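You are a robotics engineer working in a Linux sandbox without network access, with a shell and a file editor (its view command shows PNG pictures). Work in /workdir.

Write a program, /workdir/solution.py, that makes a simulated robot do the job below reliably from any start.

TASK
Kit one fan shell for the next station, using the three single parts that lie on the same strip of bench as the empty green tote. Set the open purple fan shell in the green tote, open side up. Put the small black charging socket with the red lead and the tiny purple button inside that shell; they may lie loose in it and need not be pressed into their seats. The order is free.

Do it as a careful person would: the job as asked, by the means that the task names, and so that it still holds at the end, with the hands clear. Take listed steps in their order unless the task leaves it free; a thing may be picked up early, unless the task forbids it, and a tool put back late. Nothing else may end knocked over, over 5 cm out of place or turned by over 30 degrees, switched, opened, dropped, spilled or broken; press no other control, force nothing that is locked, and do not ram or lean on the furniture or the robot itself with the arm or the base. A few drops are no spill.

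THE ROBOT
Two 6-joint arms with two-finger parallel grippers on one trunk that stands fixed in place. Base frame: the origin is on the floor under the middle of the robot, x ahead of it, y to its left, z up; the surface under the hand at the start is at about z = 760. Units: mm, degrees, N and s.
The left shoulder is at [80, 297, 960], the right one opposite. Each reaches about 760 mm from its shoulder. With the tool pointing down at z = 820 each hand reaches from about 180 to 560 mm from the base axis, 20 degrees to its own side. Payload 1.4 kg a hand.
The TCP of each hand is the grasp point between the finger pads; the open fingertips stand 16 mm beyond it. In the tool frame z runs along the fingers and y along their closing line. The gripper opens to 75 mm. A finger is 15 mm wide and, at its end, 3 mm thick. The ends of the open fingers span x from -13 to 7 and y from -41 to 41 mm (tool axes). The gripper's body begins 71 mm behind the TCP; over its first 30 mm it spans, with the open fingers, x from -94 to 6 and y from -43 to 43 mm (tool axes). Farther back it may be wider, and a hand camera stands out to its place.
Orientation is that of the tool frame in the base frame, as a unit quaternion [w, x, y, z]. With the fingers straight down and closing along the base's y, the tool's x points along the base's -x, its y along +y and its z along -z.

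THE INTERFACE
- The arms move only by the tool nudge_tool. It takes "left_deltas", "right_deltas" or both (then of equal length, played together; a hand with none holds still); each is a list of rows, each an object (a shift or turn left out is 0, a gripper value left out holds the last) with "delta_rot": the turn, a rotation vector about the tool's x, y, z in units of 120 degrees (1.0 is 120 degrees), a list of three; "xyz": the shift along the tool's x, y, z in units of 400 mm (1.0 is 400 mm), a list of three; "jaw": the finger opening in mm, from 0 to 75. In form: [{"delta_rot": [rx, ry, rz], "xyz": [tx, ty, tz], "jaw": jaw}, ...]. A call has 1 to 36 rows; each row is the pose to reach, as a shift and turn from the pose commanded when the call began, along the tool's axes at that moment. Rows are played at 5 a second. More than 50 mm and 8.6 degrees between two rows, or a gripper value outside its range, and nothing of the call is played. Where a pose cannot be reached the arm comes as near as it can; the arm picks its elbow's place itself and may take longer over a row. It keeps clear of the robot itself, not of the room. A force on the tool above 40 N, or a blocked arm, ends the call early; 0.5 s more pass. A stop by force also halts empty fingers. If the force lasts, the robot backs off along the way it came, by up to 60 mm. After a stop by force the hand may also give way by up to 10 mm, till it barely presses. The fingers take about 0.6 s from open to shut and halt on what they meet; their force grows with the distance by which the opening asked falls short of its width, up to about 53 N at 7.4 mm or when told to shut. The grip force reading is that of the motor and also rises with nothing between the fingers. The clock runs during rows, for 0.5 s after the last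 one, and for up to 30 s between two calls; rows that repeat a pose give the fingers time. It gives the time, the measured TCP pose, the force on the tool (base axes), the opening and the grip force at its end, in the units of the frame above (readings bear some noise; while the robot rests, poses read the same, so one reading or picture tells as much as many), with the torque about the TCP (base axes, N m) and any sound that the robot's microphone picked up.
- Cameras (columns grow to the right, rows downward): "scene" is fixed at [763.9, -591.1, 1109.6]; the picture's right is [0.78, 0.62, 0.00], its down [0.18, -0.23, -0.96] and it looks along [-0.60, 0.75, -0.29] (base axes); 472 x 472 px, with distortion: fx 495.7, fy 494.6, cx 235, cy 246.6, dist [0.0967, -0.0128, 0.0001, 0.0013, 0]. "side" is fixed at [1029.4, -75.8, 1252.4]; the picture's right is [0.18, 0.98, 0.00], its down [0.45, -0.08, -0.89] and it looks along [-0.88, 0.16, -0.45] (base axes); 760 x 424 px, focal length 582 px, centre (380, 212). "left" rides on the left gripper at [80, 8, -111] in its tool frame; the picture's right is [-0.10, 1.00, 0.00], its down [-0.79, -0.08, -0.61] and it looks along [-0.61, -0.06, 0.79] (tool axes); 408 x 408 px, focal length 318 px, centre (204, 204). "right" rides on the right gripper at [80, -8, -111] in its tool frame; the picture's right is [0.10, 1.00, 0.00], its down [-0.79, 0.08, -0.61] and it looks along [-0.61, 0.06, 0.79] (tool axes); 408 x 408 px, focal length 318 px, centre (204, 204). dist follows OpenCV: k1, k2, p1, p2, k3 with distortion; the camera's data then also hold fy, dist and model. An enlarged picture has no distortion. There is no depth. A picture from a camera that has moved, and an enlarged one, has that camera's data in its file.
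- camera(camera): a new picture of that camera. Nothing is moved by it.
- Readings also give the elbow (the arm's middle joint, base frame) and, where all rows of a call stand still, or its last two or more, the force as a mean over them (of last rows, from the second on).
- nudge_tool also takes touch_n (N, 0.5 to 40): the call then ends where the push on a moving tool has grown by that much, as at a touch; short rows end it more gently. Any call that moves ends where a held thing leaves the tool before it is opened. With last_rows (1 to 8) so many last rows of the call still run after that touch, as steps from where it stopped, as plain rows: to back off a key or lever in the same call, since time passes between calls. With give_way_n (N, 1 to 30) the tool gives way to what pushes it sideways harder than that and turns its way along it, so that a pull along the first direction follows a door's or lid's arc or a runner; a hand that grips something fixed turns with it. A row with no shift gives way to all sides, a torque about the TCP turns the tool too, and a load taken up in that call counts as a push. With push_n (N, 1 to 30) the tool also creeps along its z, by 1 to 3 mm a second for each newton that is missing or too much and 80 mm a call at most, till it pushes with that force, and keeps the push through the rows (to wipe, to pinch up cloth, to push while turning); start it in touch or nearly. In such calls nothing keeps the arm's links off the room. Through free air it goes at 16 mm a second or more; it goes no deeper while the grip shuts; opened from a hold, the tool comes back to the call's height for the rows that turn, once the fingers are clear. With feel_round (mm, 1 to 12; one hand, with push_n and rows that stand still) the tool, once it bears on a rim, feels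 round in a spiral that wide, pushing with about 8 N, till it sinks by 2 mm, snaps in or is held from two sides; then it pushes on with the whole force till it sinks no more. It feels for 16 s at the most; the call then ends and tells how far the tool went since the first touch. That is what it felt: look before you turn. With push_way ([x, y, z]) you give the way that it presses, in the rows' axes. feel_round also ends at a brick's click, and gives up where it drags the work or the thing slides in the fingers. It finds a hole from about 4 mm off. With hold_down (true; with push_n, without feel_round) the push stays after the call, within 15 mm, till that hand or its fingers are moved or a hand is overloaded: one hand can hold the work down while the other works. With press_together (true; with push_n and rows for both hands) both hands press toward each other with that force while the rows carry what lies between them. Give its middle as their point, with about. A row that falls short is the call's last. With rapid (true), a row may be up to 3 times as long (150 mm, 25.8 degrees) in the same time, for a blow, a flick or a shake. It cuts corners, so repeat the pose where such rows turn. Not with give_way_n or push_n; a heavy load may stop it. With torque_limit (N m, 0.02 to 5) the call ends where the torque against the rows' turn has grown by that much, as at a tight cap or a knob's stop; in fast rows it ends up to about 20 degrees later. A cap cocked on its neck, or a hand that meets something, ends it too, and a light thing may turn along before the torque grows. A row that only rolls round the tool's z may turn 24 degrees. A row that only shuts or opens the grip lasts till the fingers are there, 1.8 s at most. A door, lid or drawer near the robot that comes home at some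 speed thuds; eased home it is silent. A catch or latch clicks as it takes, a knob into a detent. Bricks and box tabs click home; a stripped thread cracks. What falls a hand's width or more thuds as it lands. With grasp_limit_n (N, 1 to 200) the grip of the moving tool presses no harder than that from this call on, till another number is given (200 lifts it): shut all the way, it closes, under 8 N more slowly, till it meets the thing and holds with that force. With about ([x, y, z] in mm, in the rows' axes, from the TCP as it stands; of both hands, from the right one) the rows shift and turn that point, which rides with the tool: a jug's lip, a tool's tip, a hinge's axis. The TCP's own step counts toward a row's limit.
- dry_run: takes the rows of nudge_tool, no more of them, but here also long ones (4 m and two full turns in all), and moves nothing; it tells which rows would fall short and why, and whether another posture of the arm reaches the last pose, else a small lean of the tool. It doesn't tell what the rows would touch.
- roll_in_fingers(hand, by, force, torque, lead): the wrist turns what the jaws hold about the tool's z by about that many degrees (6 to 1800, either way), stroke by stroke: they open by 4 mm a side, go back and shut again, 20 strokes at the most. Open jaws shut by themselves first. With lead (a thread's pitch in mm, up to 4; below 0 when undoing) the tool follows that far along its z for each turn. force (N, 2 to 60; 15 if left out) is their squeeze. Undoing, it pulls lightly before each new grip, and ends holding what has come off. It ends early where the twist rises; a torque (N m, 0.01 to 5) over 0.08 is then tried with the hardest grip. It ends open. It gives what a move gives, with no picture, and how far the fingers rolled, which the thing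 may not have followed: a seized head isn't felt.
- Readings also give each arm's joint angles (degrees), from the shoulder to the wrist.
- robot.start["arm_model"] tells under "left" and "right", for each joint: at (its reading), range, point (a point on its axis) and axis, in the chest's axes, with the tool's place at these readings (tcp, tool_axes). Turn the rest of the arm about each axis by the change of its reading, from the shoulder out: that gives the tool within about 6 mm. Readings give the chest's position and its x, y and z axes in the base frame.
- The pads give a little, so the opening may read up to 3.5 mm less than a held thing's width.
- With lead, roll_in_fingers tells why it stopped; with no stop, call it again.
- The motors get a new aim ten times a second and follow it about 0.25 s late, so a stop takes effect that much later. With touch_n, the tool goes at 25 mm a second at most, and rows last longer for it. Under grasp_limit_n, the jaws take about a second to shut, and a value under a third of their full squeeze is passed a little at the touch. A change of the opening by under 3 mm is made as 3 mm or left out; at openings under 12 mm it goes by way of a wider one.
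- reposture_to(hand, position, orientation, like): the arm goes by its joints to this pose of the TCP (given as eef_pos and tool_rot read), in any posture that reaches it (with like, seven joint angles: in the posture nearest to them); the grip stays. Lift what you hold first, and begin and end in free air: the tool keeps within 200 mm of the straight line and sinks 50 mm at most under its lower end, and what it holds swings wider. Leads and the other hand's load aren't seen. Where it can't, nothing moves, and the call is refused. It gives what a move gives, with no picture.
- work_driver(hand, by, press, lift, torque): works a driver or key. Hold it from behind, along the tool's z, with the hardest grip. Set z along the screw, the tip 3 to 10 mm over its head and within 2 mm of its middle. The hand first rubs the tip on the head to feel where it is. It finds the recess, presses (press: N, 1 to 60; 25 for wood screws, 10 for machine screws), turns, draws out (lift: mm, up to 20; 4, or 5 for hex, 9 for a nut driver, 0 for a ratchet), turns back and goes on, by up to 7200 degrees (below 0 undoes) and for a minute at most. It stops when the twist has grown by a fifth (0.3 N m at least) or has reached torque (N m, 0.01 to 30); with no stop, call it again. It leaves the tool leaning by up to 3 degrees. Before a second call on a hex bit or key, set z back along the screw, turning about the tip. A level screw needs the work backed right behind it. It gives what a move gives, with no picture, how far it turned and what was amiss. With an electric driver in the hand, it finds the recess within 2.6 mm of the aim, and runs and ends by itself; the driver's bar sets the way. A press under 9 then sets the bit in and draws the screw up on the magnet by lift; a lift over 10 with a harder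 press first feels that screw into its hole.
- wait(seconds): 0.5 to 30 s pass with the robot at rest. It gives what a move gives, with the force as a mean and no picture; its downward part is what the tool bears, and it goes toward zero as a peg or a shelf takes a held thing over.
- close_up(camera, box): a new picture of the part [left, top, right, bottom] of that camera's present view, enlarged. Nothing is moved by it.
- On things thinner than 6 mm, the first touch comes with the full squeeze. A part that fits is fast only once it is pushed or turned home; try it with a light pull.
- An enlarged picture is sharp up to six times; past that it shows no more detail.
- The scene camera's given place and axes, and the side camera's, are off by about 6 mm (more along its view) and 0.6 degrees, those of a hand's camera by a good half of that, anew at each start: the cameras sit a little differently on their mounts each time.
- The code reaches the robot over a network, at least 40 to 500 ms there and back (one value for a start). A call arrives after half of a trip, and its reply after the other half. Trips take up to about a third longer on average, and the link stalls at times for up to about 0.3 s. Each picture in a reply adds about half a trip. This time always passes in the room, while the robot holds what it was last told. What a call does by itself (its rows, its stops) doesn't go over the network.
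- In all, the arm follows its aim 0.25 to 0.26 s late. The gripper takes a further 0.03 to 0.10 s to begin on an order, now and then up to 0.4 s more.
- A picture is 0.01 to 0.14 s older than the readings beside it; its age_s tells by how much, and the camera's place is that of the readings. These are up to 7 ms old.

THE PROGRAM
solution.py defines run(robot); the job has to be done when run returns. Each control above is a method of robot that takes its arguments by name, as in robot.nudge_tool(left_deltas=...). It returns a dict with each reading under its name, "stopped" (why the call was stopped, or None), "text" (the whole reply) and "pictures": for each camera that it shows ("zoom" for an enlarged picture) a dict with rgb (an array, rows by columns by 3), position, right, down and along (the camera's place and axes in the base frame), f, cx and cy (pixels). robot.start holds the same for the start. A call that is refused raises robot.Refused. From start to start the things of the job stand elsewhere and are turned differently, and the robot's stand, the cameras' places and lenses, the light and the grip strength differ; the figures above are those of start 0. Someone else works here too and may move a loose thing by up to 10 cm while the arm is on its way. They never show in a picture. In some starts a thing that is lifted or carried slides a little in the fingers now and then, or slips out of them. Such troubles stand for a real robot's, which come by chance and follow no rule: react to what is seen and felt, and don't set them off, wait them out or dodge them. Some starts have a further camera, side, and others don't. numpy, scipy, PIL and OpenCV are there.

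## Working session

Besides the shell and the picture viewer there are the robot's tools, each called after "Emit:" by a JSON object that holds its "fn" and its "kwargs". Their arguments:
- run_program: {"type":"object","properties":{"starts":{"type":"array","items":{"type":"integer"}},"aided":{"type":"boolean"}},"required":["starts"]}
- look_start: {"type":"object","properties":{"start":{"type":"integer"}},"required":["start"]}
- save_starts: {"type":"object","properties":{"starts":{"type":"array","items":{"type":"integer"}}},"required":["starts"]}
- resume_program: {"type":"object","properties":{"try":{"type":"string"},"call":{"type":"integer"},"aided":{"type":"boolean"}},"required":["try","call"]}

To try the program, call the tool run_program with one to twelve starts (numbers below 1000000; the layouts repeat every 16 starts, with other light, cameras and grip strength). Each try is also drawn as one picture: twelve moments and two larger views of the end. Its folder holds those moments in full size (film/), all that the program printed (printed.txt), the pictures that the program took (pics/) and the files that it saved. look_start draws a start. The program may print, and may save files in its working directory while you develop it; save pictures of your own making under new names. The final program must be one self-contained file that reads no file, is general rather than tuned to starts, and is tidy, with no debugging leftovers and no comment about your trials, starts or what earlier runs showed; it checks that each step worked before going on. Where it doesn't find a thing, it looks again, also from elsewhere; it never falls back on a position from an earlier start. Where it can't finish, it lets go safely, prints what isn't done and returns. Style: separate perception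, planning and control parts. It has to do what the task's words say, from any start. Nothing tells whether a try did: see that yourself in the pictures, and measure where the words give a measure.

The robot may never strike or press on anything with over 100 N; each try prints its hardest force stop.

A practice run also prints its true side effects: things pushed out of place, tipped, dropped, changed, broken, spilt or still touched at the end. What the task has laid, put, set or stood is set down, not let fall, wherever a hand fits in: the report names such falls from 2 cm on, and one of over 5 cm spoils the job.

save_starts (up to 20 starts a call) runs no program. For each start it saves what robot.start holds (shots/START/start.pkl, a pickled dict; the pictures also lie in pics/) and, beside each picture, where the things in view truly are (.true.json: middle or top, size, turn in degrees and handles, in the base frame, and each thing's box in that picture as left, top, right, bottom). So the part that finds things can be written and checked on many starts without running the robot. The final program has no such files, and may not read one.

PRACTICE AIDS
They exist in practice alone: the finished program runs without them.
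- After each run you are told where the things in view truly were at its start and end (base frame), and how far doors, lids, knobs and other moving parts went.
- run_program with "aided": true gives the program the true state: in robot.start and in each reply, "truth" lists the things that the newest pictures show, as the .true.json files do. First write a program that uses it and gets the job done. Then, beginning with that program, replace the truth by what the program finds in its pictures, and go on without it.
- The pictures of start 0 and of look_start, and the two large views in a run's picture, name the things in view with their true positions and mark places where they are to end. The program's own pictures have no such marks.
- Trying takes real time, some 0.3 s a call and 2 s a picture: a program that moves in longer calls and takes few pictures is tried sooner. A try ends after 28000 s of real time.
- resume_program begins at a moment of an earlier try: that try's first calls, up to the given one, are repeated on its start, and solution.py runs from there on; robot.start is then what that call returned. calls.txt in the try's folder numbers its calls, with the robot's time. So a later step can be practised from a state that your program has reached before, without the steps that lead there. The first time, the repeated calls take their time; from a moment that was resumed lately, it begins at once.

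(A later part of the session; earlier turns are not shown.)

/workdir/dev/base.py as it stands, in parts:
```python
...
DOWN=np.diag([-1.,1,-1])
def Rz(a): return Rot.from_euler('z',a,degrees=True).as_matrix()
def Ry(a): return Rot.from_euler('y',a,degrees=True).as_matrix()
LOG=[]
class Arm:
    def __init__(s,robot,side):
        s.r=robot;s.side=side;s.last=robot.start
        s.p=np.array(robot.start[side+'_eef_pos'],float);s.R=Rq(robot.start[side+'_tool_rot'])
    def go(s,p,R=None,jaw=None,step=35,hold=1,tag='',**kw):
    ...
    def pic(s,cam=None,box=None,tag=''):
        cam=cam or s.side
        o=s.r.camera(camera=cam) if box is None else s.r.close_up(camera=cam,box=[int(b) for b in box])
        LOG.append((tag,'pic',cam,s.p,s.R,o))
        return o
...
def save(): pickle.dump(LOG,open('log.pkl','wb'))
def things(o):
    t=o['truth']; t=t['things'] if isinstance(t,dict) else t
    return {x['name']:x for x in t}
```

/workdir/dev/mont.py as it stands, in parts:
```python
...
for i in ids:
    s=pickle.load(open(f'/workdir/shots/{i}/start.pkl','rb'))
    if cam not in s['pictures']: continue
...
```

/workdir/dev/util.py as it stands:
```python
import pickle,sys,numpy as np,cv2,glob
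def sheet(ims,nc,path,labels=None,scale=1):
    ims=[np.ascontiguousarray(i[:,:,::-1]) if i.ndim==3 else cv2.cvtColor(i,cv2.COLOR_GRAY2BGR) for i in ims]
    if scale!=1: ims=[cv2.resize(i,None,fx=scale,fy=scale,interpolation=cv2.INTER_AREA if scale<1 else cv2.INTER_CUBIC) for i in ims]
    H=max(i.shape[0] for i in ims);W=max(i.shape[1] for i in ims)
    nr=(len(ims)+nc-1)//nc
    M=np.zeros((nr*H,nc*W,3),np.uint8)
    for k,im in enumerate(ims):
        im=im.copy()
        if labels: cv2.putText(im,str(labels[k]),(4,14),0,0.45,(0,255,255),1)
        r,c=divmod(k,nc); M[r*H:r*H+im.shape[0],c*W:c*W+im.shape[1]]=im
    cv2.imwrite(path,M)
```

View /workdir/view/a.png

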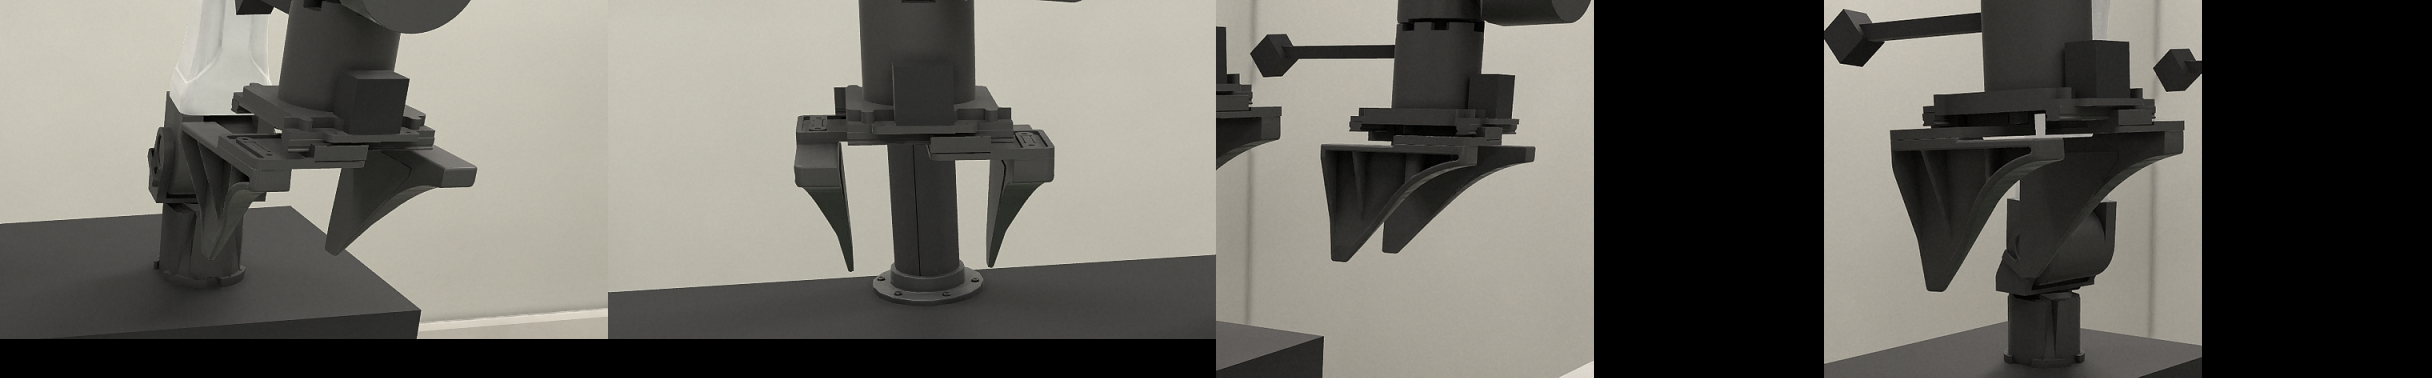

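View /workdir/view/b.png

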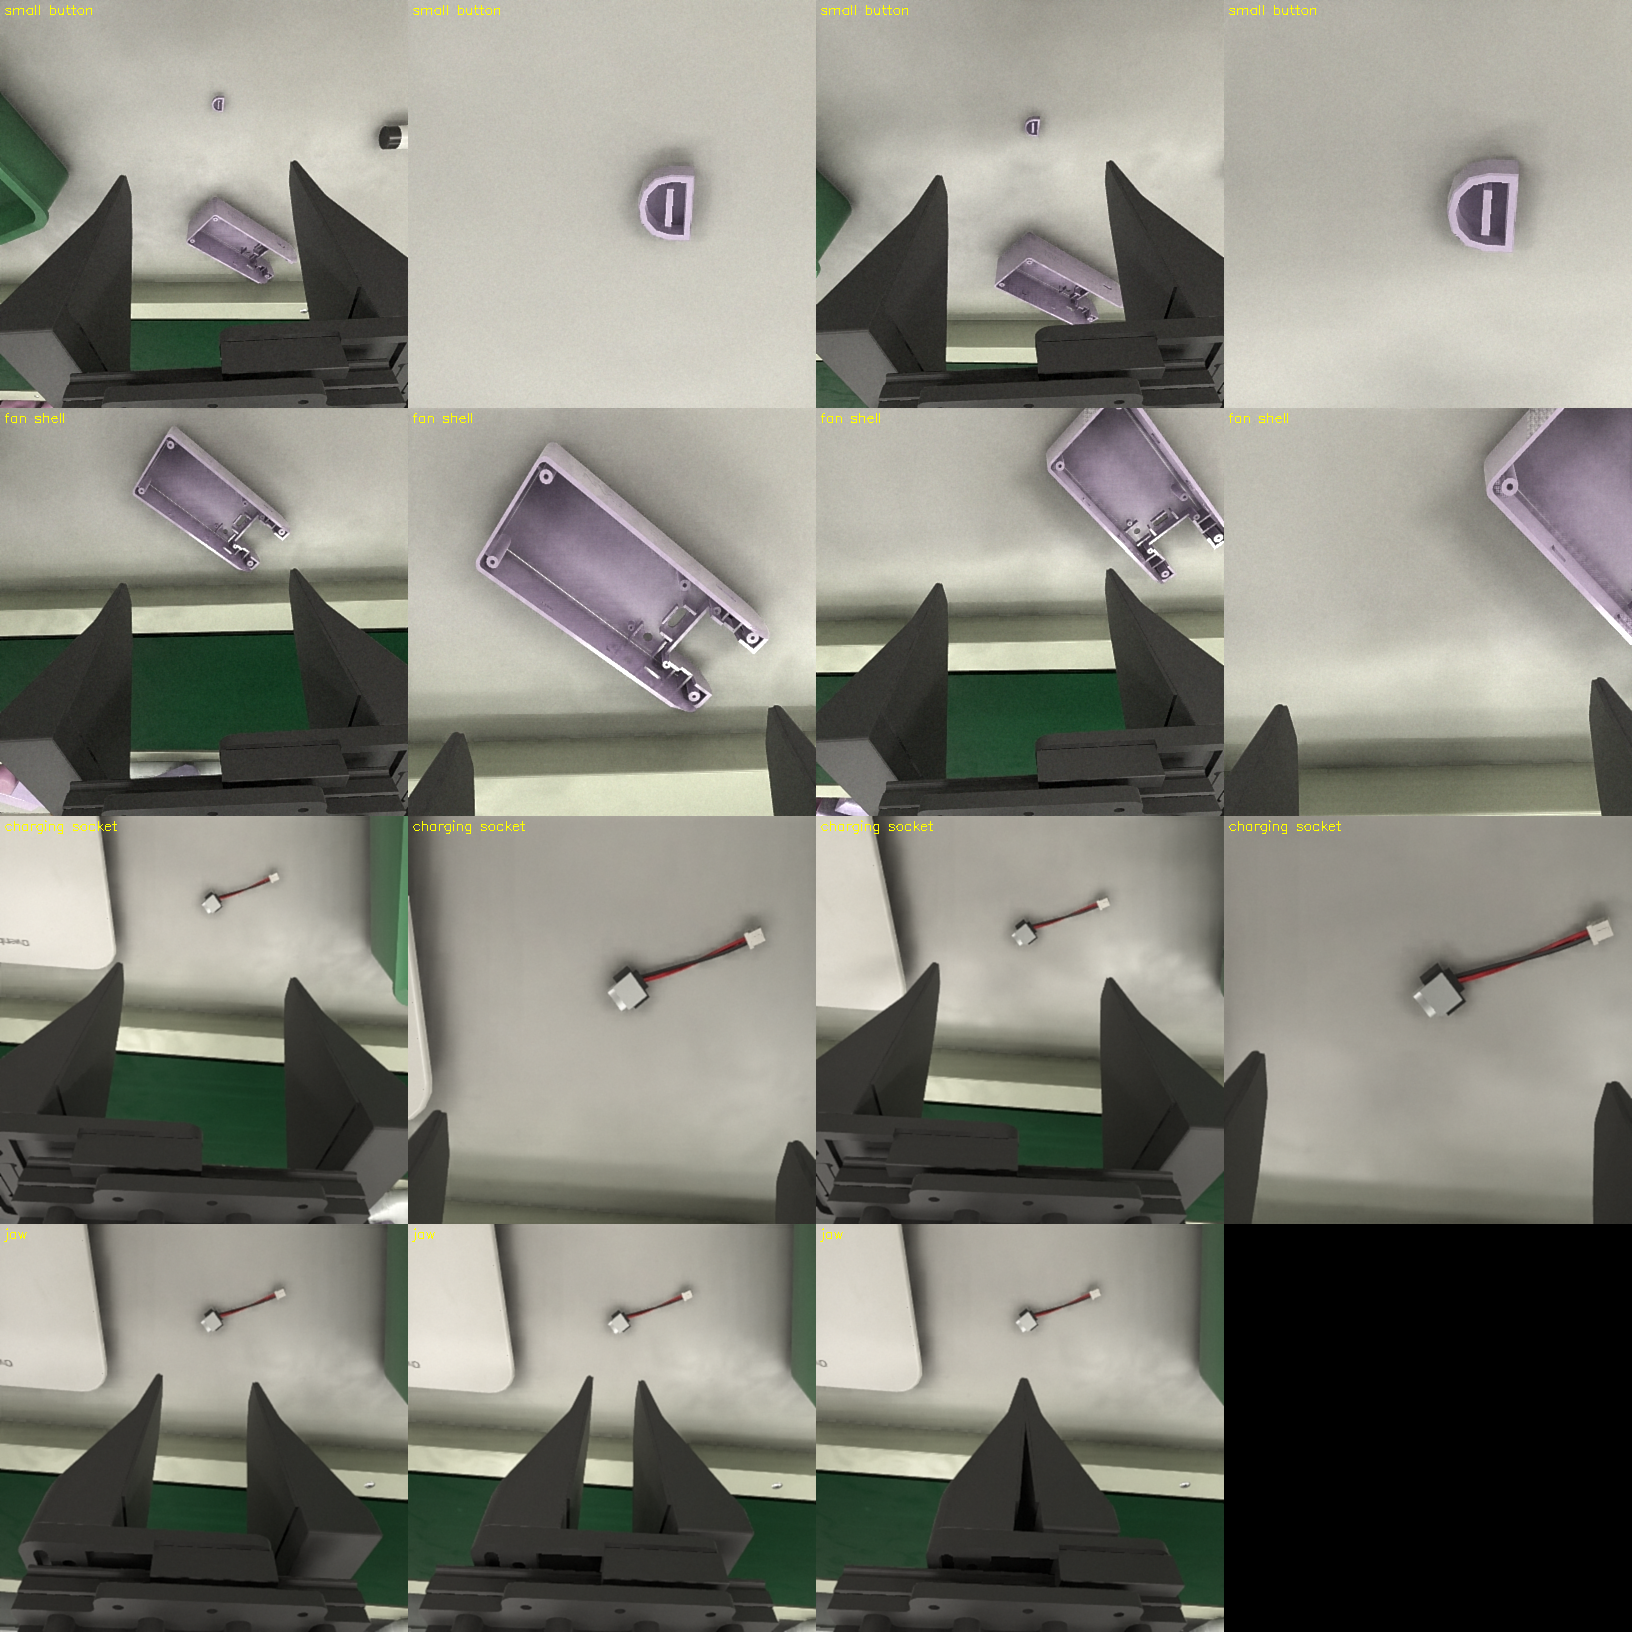

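```bash
cd /workdir; cat > dev/kin.py <<'E'
import numpy as np
from scipy.spatial.transform import Rotation as Rot
def Rq(q): return Rot.from_quat([q[1],q[2],q[3],q[0]]).as_matrix()
J=[0,1,3,4,5,6]
class Kin:
    def __init__(s,start,side):
        m=start['arm_model'][side];c=np.array(start['chest position']);A=np.array(start['chest axes'])
        s.at=np.array(m['at'])[J];s.rng=np.array(m['range'])[J]
        s.pt=np.array(m['point'])[J]@A+c;ax=np.array(m['axis'])[J]@A;s.ax=ax/np.linalg.norm(ax,axis=1)[:,None]
        s.tcp=np.array(m['tcp'])@A+c;s.R=Rot.from_matrix((np.array(m['tool_axes'])@A).T).as_matrix()
    def fk(s,q,jac=False):
        R=np.eye(3);t=np.zeros(3);P=[];A=[]
        Rs=Rot.from_rotvec(s.ax*np.radians(q-s.at)[:,None]).as_matrix()
        for i in range(6):
            P.append(R@s.pt[i]+t);A.append(R@s.ax[i])
            t=t+R@(s.pt[i]-Rs[i]@s.pt[i]);R=R@Rs[i]
        p=R@s.tcp+t
        if jac:
            A=np.array(A);return p,R@s.R,np.vstack([np.cross(A,p-np.array(P)).T,A.T])
        return p,R@s.R
    def ik(s,p,R,q):
        q=q.copy()
        for i in range(20):
            p0,R0,Jm=s.fk(q,True)
            e=np.r_[p-p0,Rot.from_matrix(R@R0.T).as_rotvec()]
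            q+=np.clip(np.degrees(np.linalg.solve(Jm,e)),-15,15)
        return q
E
python3 - <<'E'
import sys; sys.path.insert(0,'dev')
from util import *; from kin import *
np.set_printoptions(suppress=True,linewidth=200)
L=pickle.load(open('runs/003_start0/log.pkl','rb'));S=pickle.load(open('shots/0/start.pkl','rb'))
K={s:Kin(S,s) for s in('left','right')}
prev={s:K[s].at for s in K}
for l in L[:62]:
    if l[1]!='go':continue
    s=l[2];o=l[5];q=np.array(o[s+'_joint angles'])[J]
    p,R=K[s].fk(q);qc=K[s].ik(l[3],l[4],q)
    print((p-o[s+'_eef_pos']).round(1),'dq',(q-prev[s]).round(1),'cmd-q',(qc-q).round(2));prev[s]=q
E
```

```text
[ 0.4 -0.   0. ] dq [  0.    2.3  14.8 -17.7   0.2   0. ] cmd-q [ 0.34  0.75 -0.05  0.    0.4   0.24]
[ 0.1  0.  -0.4] dq [-1.8  8.  -3.8 -3.5  0.  -1.8] cmd-q [-0.04  0.77 -1.07  0.31  0.4  -0.14]
[-0.1 -0.1 -0.2] dq [ -0.2   6.6   5.3 -12.6   0.   -0.2] cmd-q [ 0.16  0.55  0.48 -0.33  0.4   0.06]
[ 0.  -0.   0.1] dq [ 0.1 -6.8 -8.8 16.9  0.   0. ] cmd-q [ 0.06 -0.52 -0.52  0.45  0.4   0.06]
[-0.2 -0.6 -0.5] dq [ -4.4  29.2 -41.1  10.7   0.1  -4.4] cmd-q [-0.18  0.97 -1.    0.63  0.3  -0.18]
[0.  0.1 0. ] dq [-0.4  2.8  5.6 -8.7  0.  -0.3] cmd-q [ 0.22  0.8   0.39 -0.29  0.3   0.12]
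[ 0.1 -0.2 -0.5] dq [  0.1   0.4  22.2 -23.1  -0.1   0.2] cmd-q [-0.17  0.65  0.17 -0.22 -0.2  -0.07]
[ 0.  -0.4 -0.1] dq [-32.8  15.2 -18.2   3.2   0.3 -32.5] cmd-q [-0.14  1.29 -1.74  0.85 -0.5  -0.33]
[ 0.1  0.  -0.3] dq [  0.    4.2   6.2 -10.6   0.   -0.1] cmd-q [-0.14  0.94 -0.42  0.08 -0.5  -0.23]
[ 0.  -0.2  0.1] dq [ 0.  -1.1 -4.   6.9  0.   0. ] cmd-q [-0.14 -0.81 -0.99  0.6  -0.5  -0.23]
[-0.5 -0.2 -0.5] dq [ 0.   0.1 -0.6  0.4  0.   0. ] cmd-q [-0.17 -0.68 -0.78  0.36 -0.5  -0.26]
[-0.1 -0.1 -0.4] dq [ 0.   0.  -0.3  0.1  0.  -0.1] cmd-q [-0.2  -0.45 -0.88  0.43 -0.5  -0.19]
[ 0.1 -0.5 -0.2] dq [-0.1  0.  -0.5  0.2  0.   0. ] cmd-q [-0.13 -0.21 -0.77  0.39 -0.5  -0.22]
[0.2 0.2 0.3] dq [ 0.1  0.  -1.   0.4  0.   0. ] cmd-q [-0.26  0.02 -0.17  0.16 -0.5  -0.25]
[-0.1 -0.1 -0. ] dq [-0.1  0.1 -0.6  0.3  0.  -0.1] cmd-q [-0.22  0.39 -0.38  0.2  -0.5  -0.21]
[ 0.1  0.1 -0. ] dq [ 0.   0.3 -0.8  0.3  0.   0. ] cmd-q [-0.28  0.57 -0.4   0.24 -0.5  -0.28]
[-0.1 -0.2 -0.6] dq [ 0.   0.   0.1 -0.1  0.   0. ] cmd-q [-0.22  0.09  0.32 -0.   -0.5  -0.21]
[ 0.  -0.2  0. ] dq [ 0.  -0.1  0.5  0.   0.   0. ] cmd-q [-0.16 -0.28  0.63 -0.34 -0.5  -0.15]
[ 0.  -0.2 -0. ] dq [ 0.   0.   0.5 -0.1  0.   0. ] cmd-q [-0.13 -0.51  0.53 -0.41 -0.5  -0.12]
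[ 0.  -0.3 -0.2] dq [ 0.1  0.   0.3 -0.1  0.   0. ] cmd-q [-0.2  -0.75  0.62 -0.47 -0.5  -0.09]
[ 0.3 -0.3 -0. ] dq [-0.2 -0.2  0.8 -0.4  0.  -0.1] cmd-q [ 0.03 -0.78  0.22 -0.24 -0.5   0.04]
[ 0.4 -0.3  0.2] dq [0.1 0.  0.  0.  0.  0.1] cmd-q [-0.04 -1.01  0.61 -0.4  -0.5  -0.03]
[-0.2 -0.3  0.2] dq [ 0.  -0.6  1.1 -0.4 -0.1  0. ] cmd-q [ 0.03 -0.87  0.29 -0.32 -0.4   0.03]
[-0.4 -0.2 -0.2] dq [ 0.1 -0.3  0.7 -0.3  0.   0. ] cmd-q [-0.01 -1.02  0.36 -0.34 -0.4   0.1 ]
[-0.2 -0.   0.1] dq [-0.1  0.1 -0.9  0.4  0.   0. ] cmd-q [-0.04 -0.21 -0.29 -0.1  -0.4  -0.03]
[-0.5 -0.2 -0.2] dq [0.1 0.  0.  0.  0.  0. ] cmd-q [-0.01 -0.15 -0.38 -0.06 -0.4   0.1 ]
[-0.1 -0.2 -0.2] dq [ 0.   0.   0.  -0.1  0.   0. ] cmd-q [ 0.12 -0.1  -0.48  0.08 -0.4   0.22]
[-0.2 -0.4 -0.3] dq [0.1 0.  0.  0.  0.  0. ] cmd-q [ 0.15 -0.04 -0.58  0.12 -0.4   0.35]
[ 0.1  0.3 -0.3] dq [ 0.1  0.  -0.3  0.1  0.   0.1] cmd-q [ 0.17  0.02 -0.38  0.06 -0.4   0.38]
[-0.2 -0.2 -0.1] dq [ 0.1  0.  -0.2  0.   0.   0.2] cmd-q [ 0.33  0.14 -0.38  0.15 -0.4   0.43]
[-0.3  0.2 -0.3] dq [ 0.3  0.  -0.1  0.   0.   0.2] cmd-q [ 0.28  0.26 -0.49  0.23 -0.4   0.48]
[-0.5 -0.2 -0.4] dq [-0.1  0.   0.   0.1  0.   0. ] cmd-q [ 0.13  0.14 -0.28  0.05 -0.4   0.23]
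[-0.1  0.2 -0.3] dq [-0.1  0.   0.  -0.1  0.  -0.1] cmd-q [-0.03  0.02 -0.08  0.06 -0.4   0.08]
[ 0.  -0.  -0.3] dq [-0.1  0.   0.   0.   0.   0. ] cmd-q [-0.05 -0.04  0.02  0.02 -0.4  -0.05]
[ 0.1 -0.4 -0.3] dq [-0.1  0.   0.   0.   0.   0. ] cmd-q [-0.08 -0.1   0.12 -0.02 -0.4  -0.18]
[ 0.2 -0.4 -0.2] dq [0. 0. 0. 0. 0. 0.] cmd-q [-0.21 -0.15  0.22 -0.06 -0.4  -0.3 ]
[-0.6  0.3 -0.3] dq [ 0.   0.   0.   0.1  0.  -0.1] cmd-q [-0.34 -0.21  0.31 -0.2  -0.4  -0.33]
[ 0.  -0.1 -0.4] dq [-0.3  0.   0.3 -0.1  0.  -0.3] cmd-q [-0.29 -0.32  0.2  -0.18 -0.4  -0.28]
[ 0.  -0.5  0.2] dq [-0.2 -0.1  0.   0.   0.  -0.2] cmd-q [-0.34 -0.33  0.39 -0.25 -0.4  -0.34]
[-0.2 -0.3 -0.1] dq [0.2 0.1 0.  0.1 0.  0.1] cmd-q [-0.04 -0.21  0.01 -0.2  -0.4   0.07]
[-0.2 -0.3 -0.2] dq [0. 0. 0. 0. 0. 0.] cmd-q [-0.04 -0.27 -0.12 -0.01 -0.4   0.07]
[-0.2 -0.3 -0.4] dq [0.  0.  0.  0.1 0.  0. ] cmd-q [-0.04 -0.32 -0.26  0.09 -0.4   0.07]
[-0.3 -0.3 -0.4] dq [0. 0. 0. 0. 0. 0.] cmd-q [-0.04 -0.38 -0.4   0.28 -0.4   0.07]
[ 0.3  0.2 -0.2] dq [ 0.   0.  -0.1  0.2  0.   0. ] cmd-q [-0.04 -0.43 -0.44  0.28 -0.4   0.07]
[-0.2  0.1 -0.2] dq [ 0.   0.  -0.2  0.4  0.   0. ] cmd-q [-0.04 -0.54 -0.52  0.27 -0.4   0.07]
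[-0.1 -0.4  0.3] dq [-0.1 -0.1 -0.4  0.4  0.   0. ] cmd-q [ 0.06 -0.55 -0.41  0.26 -0.4   0.07]
```

```bash
cd /workdir; cat dev/base.py dev/kin.py > solution.py; cat >> solution.py <<'E'
import sys
def run(robot):
  so=sys.stdout; sys.stdout=open('out.txt','w')
  try:
    LOG.append(('start','start',None,None,None,robot.start))
    T=things(robot.start); rng=np.random.default_rng(1)
    A={s:Arm(robot,s) for s in('left','right')};K={s:Kin(robot.start,s) for s in A}
    sg={'left':1,'right':-1}
    def ok(s,p,R):
        q=K[s].ik(np.array(p,float),R,np.array(A[s].last[s+'_joint angles'])[J])
        return np.linalg.norm(K[s].fk(q)[0]-p)<.5 and (q>K[s].rng[:,0]+3).all() and (q<K[s].rng[:,1]-3).all() and q[2]>20
    A['right'].go([260,-420,960],DOWN)
    for s in ('left','right'):
        a=A[s];c=np.array(T['passed tote']['centre'])
        poses=[]
        while len(poses)<14:
            yaw=rng.uniform(-140,140);R=Rz(yaw)@Ry(rng.uniform(-15,10))@Rot.from_euler('x',rng.uniform(-10,10),degrees=True).as_matrix()@DOWN
            z=rng.uniform(900,1020)
            d=R@np.array([-.4,0,.92]);cam=R@np.array([80,0,-111.])
            t=(z+cam[2]-800)/-d[2];p=np.array([c[0],c[1],800])-t*d-cam+np.r_[rng.uniform(-30,30,2),0]
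            if ok(s,p,R) and p[0]>230: poses.append((yaw,p,R))
        for yaw,p,R in sorted(poses,key=lambda x:x[0]):
            a.go(p,R,hold=3,tag='tote');a.pic(tag='tote')
        a.go([330,sg[s]*200,940],DOWN)
        for name in (('small button','fan shell') if s=='left' else ('charging socket',)):
            c=np.array(T[name]['centre'])
            for yaw in (0,sg[s]*-60):
              for z in (930,840):
                for lean in (0,-10,-20,-30):
                    R=Ry(lean)@Rz(yaw)@DOWN; p=c-R[:,2]*(z-c[2])+R[:,0]*15
                    if ok(s,p,R):break
                else: continue
                if z<900 and np.hypot(*(c[:2]-T['passed tote']['centre'][:2]))<210:continue
                a.go(p,R,hold=3,tag=name);o=a.pic(tag=name);T.update(things(o));c=np.array(T[name]['centre'])
              a.go([a.p[0],a.p[1],900])
        a.go([260,sg[s]*420,960],DOWN)
  finally: save(); sys.stdout.close(); sys.stdout=so
E
```

```text
(no output)
```

Emit:
{"fn": "run_program", "kwargs": {"starts": [0,5,18], "aided": true}}

```text
start 0: the program ran to its end; ended at 114 s after 85 calls; force stops 0; side effects: none; picture: runs/004_start0/film.png
truly, at the start (base frame, mm): fan shell middle [469.0, 280.0, 774.0], turned 49.0 degrees; passed tote middle [347.0, -3.0, 790.0], turned -68.0 degrees; charging socket middle [441.0, -196.0, 764.0], turned 130.0 degrees; small button middle [334.0, 260.0, 762.0], turned 175.0 degrees; marker pen middle [365.0, 450.0, 769.0], turned 90.0 degrees; socket lead middle [426.0, -167.0, 763.0], turned to -0.0 degrees (shut 0.0, open 105.0); kitchen scale middle [385.0, -350.0, 769.0], turned -90.0 degrees; kitchen scale tare button middle [299.0, -405.0, 779.0], slid to -0.0 (shut 0.0, open 2.0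)
truly, at the end (base frame, mm): fan shell middle [469.0, 280.0, 774.0], turned 49.0 degrees; passed tote middle [347.0, -3.0, 790.0], turned -68.0 degrees; charging socket middle [441.0, -196.0, 764.0], turned 130.0 degrees; small button middle [334.0, 260.0, 762.0], turned 175.0 degrees; kitchen scale tare button middle [299.0, -405.0, 779.0], slid to -0.0 (shut 0.0, open 2.0); marker pen middle [365.0, 450.0, 769.0], turned 90.0 degrees; counting dish middle [320.0, -522.0, 775.0], turned 93.0 degrees; kitchen scale middle [385.0, -350.0, 769.0], turned -90.0 degrees; bottom left spares cabinet drawer middle [450.0, -666.0, 783.0], slid to 0.0 (shut 0.0, open 109.0); socket lead middle [426.0, -167.0, 763.0], turned to -0.0 degrees (shut 0.0, open 105.0)
truly, parts that move: socket lead turns from 0 (shut) to 105 (open) degrees: -0 at the start, -0 to -0 on the way, -0 at the end; kitchen scale tare button slides from 0 (shut) to 2 (open) mm: -0 at the start, -0 to -0 on the way, -0 at the end; second left spares cabinet drawer slides from 0 (shut) to 109 (open) mm: 0 at the start, 0 to 0 on the way, 0 at the end; third left spares cabinet drawer slides from 0 (shut) to 109 (open) mm: 0 at the start, 0 to 0 on the way, 0 at the end; bottom left spares cabinet drawer slides from 0 (shut) to 109 (open) mm: 0 at the start, 0 to 0 on the way, 0 at the end; third middle spares cabinet drawer slides from 0 (shut) to 109 (open) mm: 0 at the start, 0 to 0 on the way, 0 at the end; bottom middle spares cabinet drawer slides from 0 (shut) to 109 (open) mm: 0 at the start, 0 to 0 on the way, 0 at the end

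start 5: the program ran to its end; ended at 107 s after 87 calls; force stops 0; side effects: none; picture: runs/004_start5/film.png
truly, at the start (base frame, mm): fan shell middle [418.0, 177.0, 774.0], turned -30.0 degrees; passed tote middle [472.0, -83.0, 790.0], turned -117.0 degrees; charging socket middle [541.0, -246.0, 764.0], turned 130.0 degrees; small button middle [503.0, 205.0, 762.0], turned -151.0 degrees; socket lead middle [526.0, -217.0, 763.0], turned to -0.0 degrees (shut 0.0, open 105.0); kitchen scale middle [485.0, -400.0, 769.0], turned -90.0 degrees; marker pen middle [465.0, 400.0, 769.0], turned 90.0 degrees; kitchen scale tare button middle [399.0, -455.0, 779.0], slid to -0.0 (shut 0.0, open 2.0)
truly, at the end (base frame, mm): fan shell middle [428.0, 273.0, 774.0], turned -43.0 degrees; passed tote middle [472.0, -83.0, 790.0], turned -117.0 degrees; charging socket middle [541.0, -246.0, 764.0], turned 130.0 degrees; small button middle [503.0, 205.0, 762.0], turned -151.0 degrees; kitchen scale tare button middle [399.0, -455.0, 779.0], slid to -0.0 (shut 0.0, open 2.0); marker pen middle [465.0, 400.0, 769.0], turned 90.0 degrees; counting dish middle [420.0, -572.0, 775.0], turned 93.0 degrees; kitchen scale middle [485.0, -400.0, 769.0], turned -90.0 degrees; socket lead middle [526.0, -217.0, 763.0], turned to -0.0 degrees (shut 0.0, open 105.0)
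truly, parts that move: socket lead turns from 0 (shut) to 105 (open) degrees: -0 at the start, -0 to -0 on the way, -0 at the end; kitchen scale tare button slides from 0 (shut) to 2 (open) mm: -0 at the start, -0 to -0 on the way, -0 at the end; third left spares cabinet drawer slides from 0 (shut) to 109 (open) mm: 0 at the start, 0 to 0 on the way, 0 at the end

start 18: the program ran to its end; ended at 127 s after 85 calls; force stops 0; side effects: none; picture: runs/004_start18/film.png
truly, at the start (base frame, mm): fan shell middle [510.0, 308.0, 774.0], turned -161.0 degrees; passed tote middle [397.0, 14.0, 790.0], turned -66.0 degrees; charging socket middle [491.0, -195.0, 764.0], turned 130.0 degrees; small button middle [349.0, 266.0, 762.0], turned 113.0 degrees; socket lead middle [476.0, -167.0, 763.0], turned to -0.0 degrees (shut 0.0, open 105.0); marker pen middle [415.0, 450.0, 769.0], turned 90.0 degrees; kitchen scale middle [435.0, -350.0, 769.0], turned -90.0 degrees; kitchen scale tare button middle [349.0, -405.0, 779.0], slid to -0.0 (shut 0.0, open 2.0)
truly, at the end (base frame, mm): fan shell middle [510.0, 308.0, 774.0], turned -161.0 degrees; passed tote middle [397.0, 14.0, 790.0], turned -66.0 degrees; charging socket middle [491.0, -195.0, 764.0], turned 130.0 degrees; small button middle [349.0, 266.0, 762.0], turned 113.0 degrees; kitchen scale tare button middle [349.0, -405.0, 779.0], slid to -0.0 (shut 0.0, open 2.0); counting dish middle [370.0, -522.0, 775.0], turned 93.0 degrees; marker pen middle [415.0, 450.0, 769.0], turned 90.0 degrees; kitchen scale middle [435.0, -350.0, 769.0], turned -90.0 degrees; third left spares cabinet drawer middle [500.0, -665.0, 841.0], slid to 0.0 (shut 0.0, open 109.0); bottom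 left spares cabinet drawer middle [500.0, -665.0, 783.0], slid to 0.0 (shut 0.0, open 109.0); socket lead middle [476.0, -167.0, 763.0], turned to -0.0 degrees (shut 0.0, open 105.0)
truly, parts that move: socket lead turns from 0 (shut) to 105 (open) degrees: -0 at the start, -0 to -0 on the way, -0 at the end; kitchen scale tare button slides from 0 (shut) to 2 (open) mm: -0 at the start, -0 to -0 on the way, -0 at the end; third left spares cabinet drawer slides from 0 (shut) to 109 (open) mm: 0 at the start, 0 to 0 on the way, 0 at the end; bottom left spares cabinet drawer slides from 0 (shut) to 109 (open) mm: 0 at the start, 0 to 0 on the way, 0 at the end
```

```bash
cd /workdir; cat >> dev/util.py <<'E'
def proj(c,P):
    d=np.array(P,float)-c['position'];z=d@c['along']
    return np.array([c['cx']+c['f']*(d@c['right'])/z,c['cy']+c['f']*(d@c['down'])/z]).T
def things(o):
    t=o['truth']; t=t['things'] if isinstance(t,dict) else t
    return {x['name']:x for x in t}
def rect(t,z):
    a=np.radians(t['yaw']);R=np.array([[np.cos(a),-np.sin(a)],[np.sin(a),np.cos(a)]])
    q=np.array([[1,1],[-1,1],[-1,-1],[1,-1]])*np.array(t['size'][:2])/2
    return np.c_[q@R.T+t['centre'][:2],[z]*4]
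def poly(im,uv,col=(255,0,0),closed=True):
    cv2.polylines(im,[np.round(np.array(uv)*16).astype(np.int32)],closed,col,1,cv2.LINE_AA,4)
np.set_printoptions(suppress=True,linewidth=200)
E
python3 - <<'E'
import sys; sys.path.insert(0,'dev')
from util import *
ims=[]
for r in (0,5,18):
    L=pickle.load(open(f'runs/004_start{r}/log.pkl','rb'));T=things(L[0][5])
    P=[l[5]['pictures'][l[2]] for l in L if l[1]=='pic' and l[0]=='tote']
    for p in P[1::7]:
        im=p['rgb'].copy();poly(im,proj(p,rect(T['passed tote'],820)));ims.append(im)
sheet(ims,4,'view/a.png')
E
```

```text
(no output)
```

View /workdir/view/a.png

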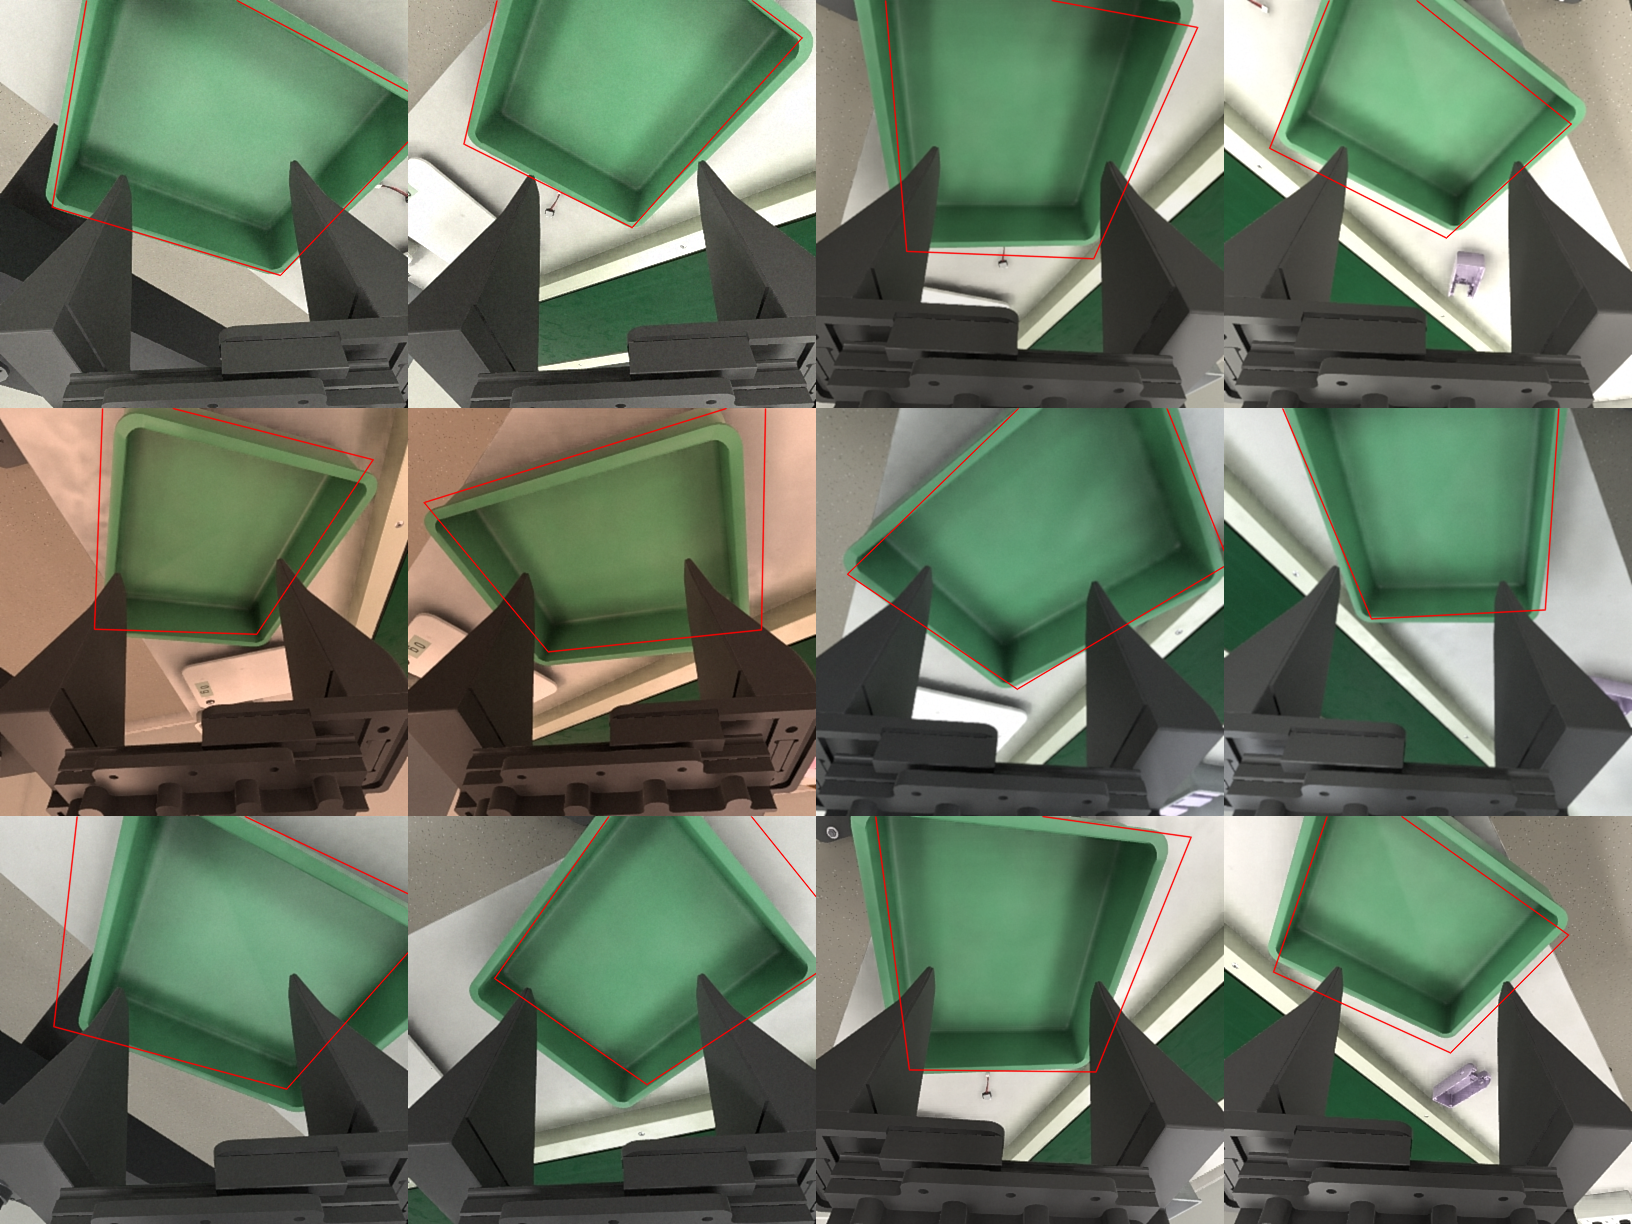

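```bash
cd /workdir; cat > dev/errfit.py <<'E'
import sys; sys.path.insert(0,'dev')
from util import *; from kin import *
from scipy.optimize import least_squares
from scipy import ndimage as ndi
def rr(a,b,r,z,n=5):
    P=[]
    for k,(sx,sy) in enumerate([(1,1),(-1,1),(-1,-1),(1,-1)]):
        t=np.radians(90*k+np.linspace(0,90,n))
        P+=list(np.c_[sx*(a/2-r)+r*np.cos(t),sy*(b/2-r)+r*np.sin(t),[z]*n])
    return np.array(P)
def tote(g):
    return np.vstack([rr(220,190,g[0],60),rr(220,190,g[0],60-g[1]),rr(220-g[2],190-g[2],g[3],0)])
def hull_dist(uv,pts):
    h=uv[cv2.convexHull(uv.astype(np.float32),returnPoints=False)[:,0]]
    e=np.roll(h,-1,0)-h;n=np.c_[e[:,1],-e[:,0]]/(np.linalg.norm(e,axis=1)[:,None]+1e-9)
    return (pts@n.T-(h*n).sum(1)).max(1)
def edge_pts(p,wb):
    im=cv2.GaussianBlur(p['rgb'].astype(np.float32),(0,0),0.8)/wb
    g=(im[...,1]-(im[...,0]+im[...,2])/2)
    v=im.mean(2)
    m=(g>22)&(g/v>.12)
    m=cv2.morphologyEx(m.astype(np.uint8),cv2.MORPH_OPEN,np.ones((3,3)))
    cs,_=cv2.findContours(m,cv2.RETR_EXTERNAL,cv2.CHAIN_APPROX_NONE);c=max(cs,key=cv2.contourArea)[:,0]
    dark=(v<90)&(cv2.dilate(m,np.ones((3,3)))==0)
    bad=cv2.dilate(dark.astype(np.uint8),np.ones((9,9)))>0
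    bad[:3]=bad[-3:]=True;bad[:,:3]=bad[:,-3:]=True
    return c[~bad[c[:,1],c[:,0]]][::4]+.5
if __name__=='__main__':
  for r in (0,5,18):
    L=pickle.load(open(f'runs/004_start{r}/log.pkl','rb'));S=L[0][5];T=things(S)['passed tote']
    for s in ('left','right'):
        K=Kin(S,s);rgb=S['pictures'][s]['rgb'].astype(float);wb=np.median(rgb[385:,150:260].reshape(-1,3),0);wb/=wb.mean()
        V=[]
        for i,l in enumerate(L):
            if l[1]=='pic' and l[0]=='tote' and l[2]==s:
                o=L[i-1][5];p=l[5]['pictures'][s]
                Rc=np.c_[p['right'],p['down'],p['along']]
                q=np.array(o[s+'_joint angles'])[J];Rt=Rq(o[s+'_tool_rot']);pt=np.array(o[s+'_eef_pos'])
                V.append((p,edge_pts(p,wb),Rc,Rt,pt,K.fk(q,True)[2]))
        def res(x,mode):
            g=x[12:16]+[12,4,10,8];a=np.radians(T['yaw']+x[16])
            M=tote(g)@Rot.from_euler('z',a).as_matrix().T+[*T['centre'][:2],760];out=[]
            for p,pts,Rc,Rt,pt,Jm in V:
                tw=Jm@np.radians(x[6:12])
                dR=Rot.from_rotvec(Rt@np.radians(x[:3])+tw[3:]).as_matrix();dp=Rt@x[3:6]+tw[:3]
                R2=dR@Rc;c=dict(p,position=pt+dp+dR@(p['position']-pt),right=R2[:,0],down=R2[:,1],along=R2[:,2])
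                out.append(hull_dist(proj(c,M),pts)+x[17])
            w={'tool':[.1]*6+[100]*6,'joint':[3,3,3,.5,.5,.5]+[.1]*6,'both':[.1]*6+[.5]*6}[mode]
            return np.concatenate(out+[x[:12]*w,x[12:16]*.1,x[16:17]*3])
        for mode in ('tool','joint','both'):
            x=least_squares(res,np.zeros(18),args=(mode,),loss='soft_l1').x
            x=least_squares(res,x,args=(mode,),loss='soft_l1',f_scale=.7).x
            print(r,s,mode,'mad %.2f'%np.median(abs(res(x,mode))),x[:3].round(1),x[3:6].round(1),x[6:12].round(1),x[12:].round(1))
E
python3 dev/errfit.py
```

```text
0 left tool mad 0.71 [-0.4 -0.7 -2.2] [-0.9 -3.8  6.4] [-0.6 -0.   0.   0.  -1.7 -0. ] [ 1.8 -4.  11.7 -0.4  1.  -2.8]
0 left joint mad 0.67 [-0.4 -0.5  0.2] [-1.2 -2.1  7.2] [-0.8 -0.3  0.3 -0.1 -1.9  2.2] [ 1.9 -4.  11.9 -0.5  1.  -2.8]
0 left both mad 0.67 [-0.4 -0.5  0.1] [-1.2 -2.1  7.3] [-0.8 -0.3  0.3 -0.1 -1.9  2.2] [ 1.9 -4.  11.9 -0.5  1.  -2.7]
0 right tool mad 0.66 [ 0.  -1.   1.5] [-6.4  1.5  6.7] [ 0.5 -0.  -0.2 -0.5  2.1  0. ] [ 0.5 -4.   7.4  1.2  1.1 -2.2]
0 right joint mad 0.64 [-0.1 -1.1 -0.1] [-6.2 -0.1  6.7] [ 0.7  0.  -0.3 -0.4  2.4  1.8] [ 0.6 -4.   7.5  1.2  1.2 -2.3]
0 right both mad 0.65 [-0.1 -1.1  0.1] [-6.3  0.1  6.7] [ 0.7  0.  -0.2 -0.4  2.4  1.5] [ 0.6 -4.   7.5  1.1  1.2 -2.3]
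5 left tool mad 1.08 [ 0.  -0.7  0. ] [ 0.3  3.5 -1.4] [-1.2  0.  -0.   2.7 -0.6  0. ] [-1.5 -1.2 21.9 -8.   1.1 -4.5]
5 left joint mad 0.91 [-0.2 -1.  -0. ] [1.6 1.9 0.2] [-1.2  1.8 -4.   5.4 -0.6  0.6] [-2.8 -3.8 18.  -8.   1.5 -4.9]
5 left both mad 0.91 [-0.2 -1.  -0.9] [1.7 1.2 0.2] [-1.2  1.8 -4.   5.4 -0.6 -0.2] [-2.9 -3.8 18.  -8.   1.5 -4.9]
5 right tool mad 0.58 [ 0.5 -0.5 -4.6] [1.1 1.6 1.8] [-0.1  0.   0.   0.3  0.  -0. ] [-0.4  2.   8.1 62.8  0.3 -3.9]
5 right joint mad 0.58 [ 0.5 -0.5  0.1] [1.1 5.2 2. ] [-0.1 -0.   0.   0.3 -0.  -4.7] [-0.3  2.2  8.2 59.4  0.3 -3.8]
5 right both mad 0.49 [  0.4  -0.5 124.8] [  1.  100.7   1.3] [  -0.1    0.2   -0.2    0.4   -0.  -129.6] [-0.1  2.3  7.5 93.3  0.5 -3.6]
18 left tool mad 1.70 [ 0.7  0.  -1.3] [-5.1 -0.3  5.1] [-2.4  0.6  0.   3.7 -0.6 -0. ] [ 1.3 -4.  19.3 -5.6  2.  -4.9]
18 left joint mad 1.50 [ 0.5 -0.4 -0. ] [-3.3 -0.5  4.6] [-2.8  2.7 -3.8  6.6 -1.   1. ] [ 2.4 -4.  21.6 -6.9  1.8 -5.9]
18 left both mad 1.50 [ 0.5 -0.4 -0.3] [-3.4 -0.7  4.9] [-2.8  2.7 -3.7  6.6 -1.   0.7] [ 2.5 -4.  21.5 -6.9  1.8 -5.8]
18 right tool mad 0.84 [ 0.1 -1.9 -0.4] [1.3 3.4 1.6] [ 0.3 -0.  -0.  -1.5  0.1 -0. ] [ 0.1  1.   3.4 30.9  1.  -1.7]
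18 right joint mad 0.85 [-0.2 -1.8 -0. ] [1.2 2.7 1.2] [ 0.8  0.2 -0.2 -1.4  0.7  0.1] [ 0.3  1.5  2.9 28.   1.  -1.7]
18 right both mad 0.85 [-0.2 -1.8  1. ] [1.2 3.4 1.4] [ 0.8  0.2 -0.2 -1.4  0.7 -0.8] [ 0.3  1.6  2.9 28.   1.  -1.7]
```

```bash
cd /workdir; python3 - <<'E'
import sys; sys.path.insert(0,'dev')
from util import *; from kin import *
from errfit import edge_pts
for i in range(0,16,2):
    S=pickle.load(open(f'shots/{i}/start.pkl','rb'))
    for s in('left','right'):
        p=S['pictures'][s];R=Rq(S[s+'_tool_rot']);rgb=p['rgb'].astype(float)
        print(i,s,p['f'],p['cx'],p.get('dist'),(R.T@(p['position']-S[s+'_eef_pos'])).round(1),(R.T@p['along']).round(3),np.median(rgb[385:,150:260].reshape(-1,3),0))
ims=[]
for r in (0,5,18):
    L=pickle.load(open(f'runs/004_start{r}/log.pkl','rb'));S=L[0][5]
    P=[(l[2],l[5]['pictures'][l[2]]) for l in L if l[1]=='pic' and l[0]=='tote']
    s,p=P[8]
    rgb=S['pictures'][s]['rgb'].astype(float);wb=np.median(rgb[385:,150:260].reshape(-1,3),0);wb/=wb.mean()
    im=cv2.resize(p['rgb'][110:230,30:150],None,fx=4,fy=4,interpolation=cv2.INTER_NEAREST)
    for u in edge_pts(p,wb): cv2.circle(im,tuple(((u-[30,110])*4).astype(int)),1,(255,0,0),-1)
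    ims.append(im)
sheet(ims,3,'view/a.png')
E
```

```text
0 left 317.8 204.0 None [  80.6    8.4 -110.3] [-0.61  -0.061  0.79 ] [56. 55. 52.]
0 right 317.8 204.0 None [  80.5   -7.3 -111.5] [-0.608  0.06   0.791] [55. 54. 52.]
2 left 317.8 204.0 None [  80.8    7.7 -110.3] [-0.61  -0.058  0.791] [37. 38. 38.]
2 right 317.8 204.0 None [  79.9   -8.  -110.1] [-0.611  0.059  0.79 ] [36. 34. 33.]
4 left 317.8 204.0 None [  80.4    8.2 -109.9] [-0.611 -0.061  0.789] [37. 39. 40.]
4 right 317.8 204.0 None [  80.    -7.4 -111.6] [-0.611  0.06   0.79 ] [41. 45. 46.]
6 left 317.8 204.0 None [  80.6    7.7 -110.3] [-0.61  -0.061  0.79 ] [31. 35. 36.]
6 right 317.8 204.0 None [  81.2   -8.  -111.7] [-0.611  0.059  0.79 ] [36. 38. 38.]
8 left 317.8 204.0 None [  81.5    8.3 -109.2] [-0.611 -0.06   0.79 ] [46. 44. 43.]
8 right 317.8 204.0 None [  79.9   -7.2 -111.8] [-0.61   0.059  0.79 ] [50. 48. 47.]
10 left 317.8 204.0 None [  80.8    7.7 -110.2] [-0.61  -0.059  0.79 ] [28. 28. 25.]
10 right 317.8 204.0 None [  80.9   -8.4 -111.7] [-0.61   0.058  0.79 ] [54. 52. 50.]
12 left 317.8 204.0 None [  80.1    8.  -110.9] [-0.609 -0.06   0.791] [33. 35. 36.]
12 right 317.8 204.0 None [  79.8   -7.7 -111.4] [-0.609  0.058  0.791] [34. 34. 33.]
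14 left 317.8 204.0 None [  80.7    7.8 -110.3] [-0.61  -0.062  0.79 ] [27. 27. 25.]
14 right 317.8 204.0 None [  81.1   -8.1 -111.4] [-0.61   0.059  0.791] [36. 37. 36.]
```

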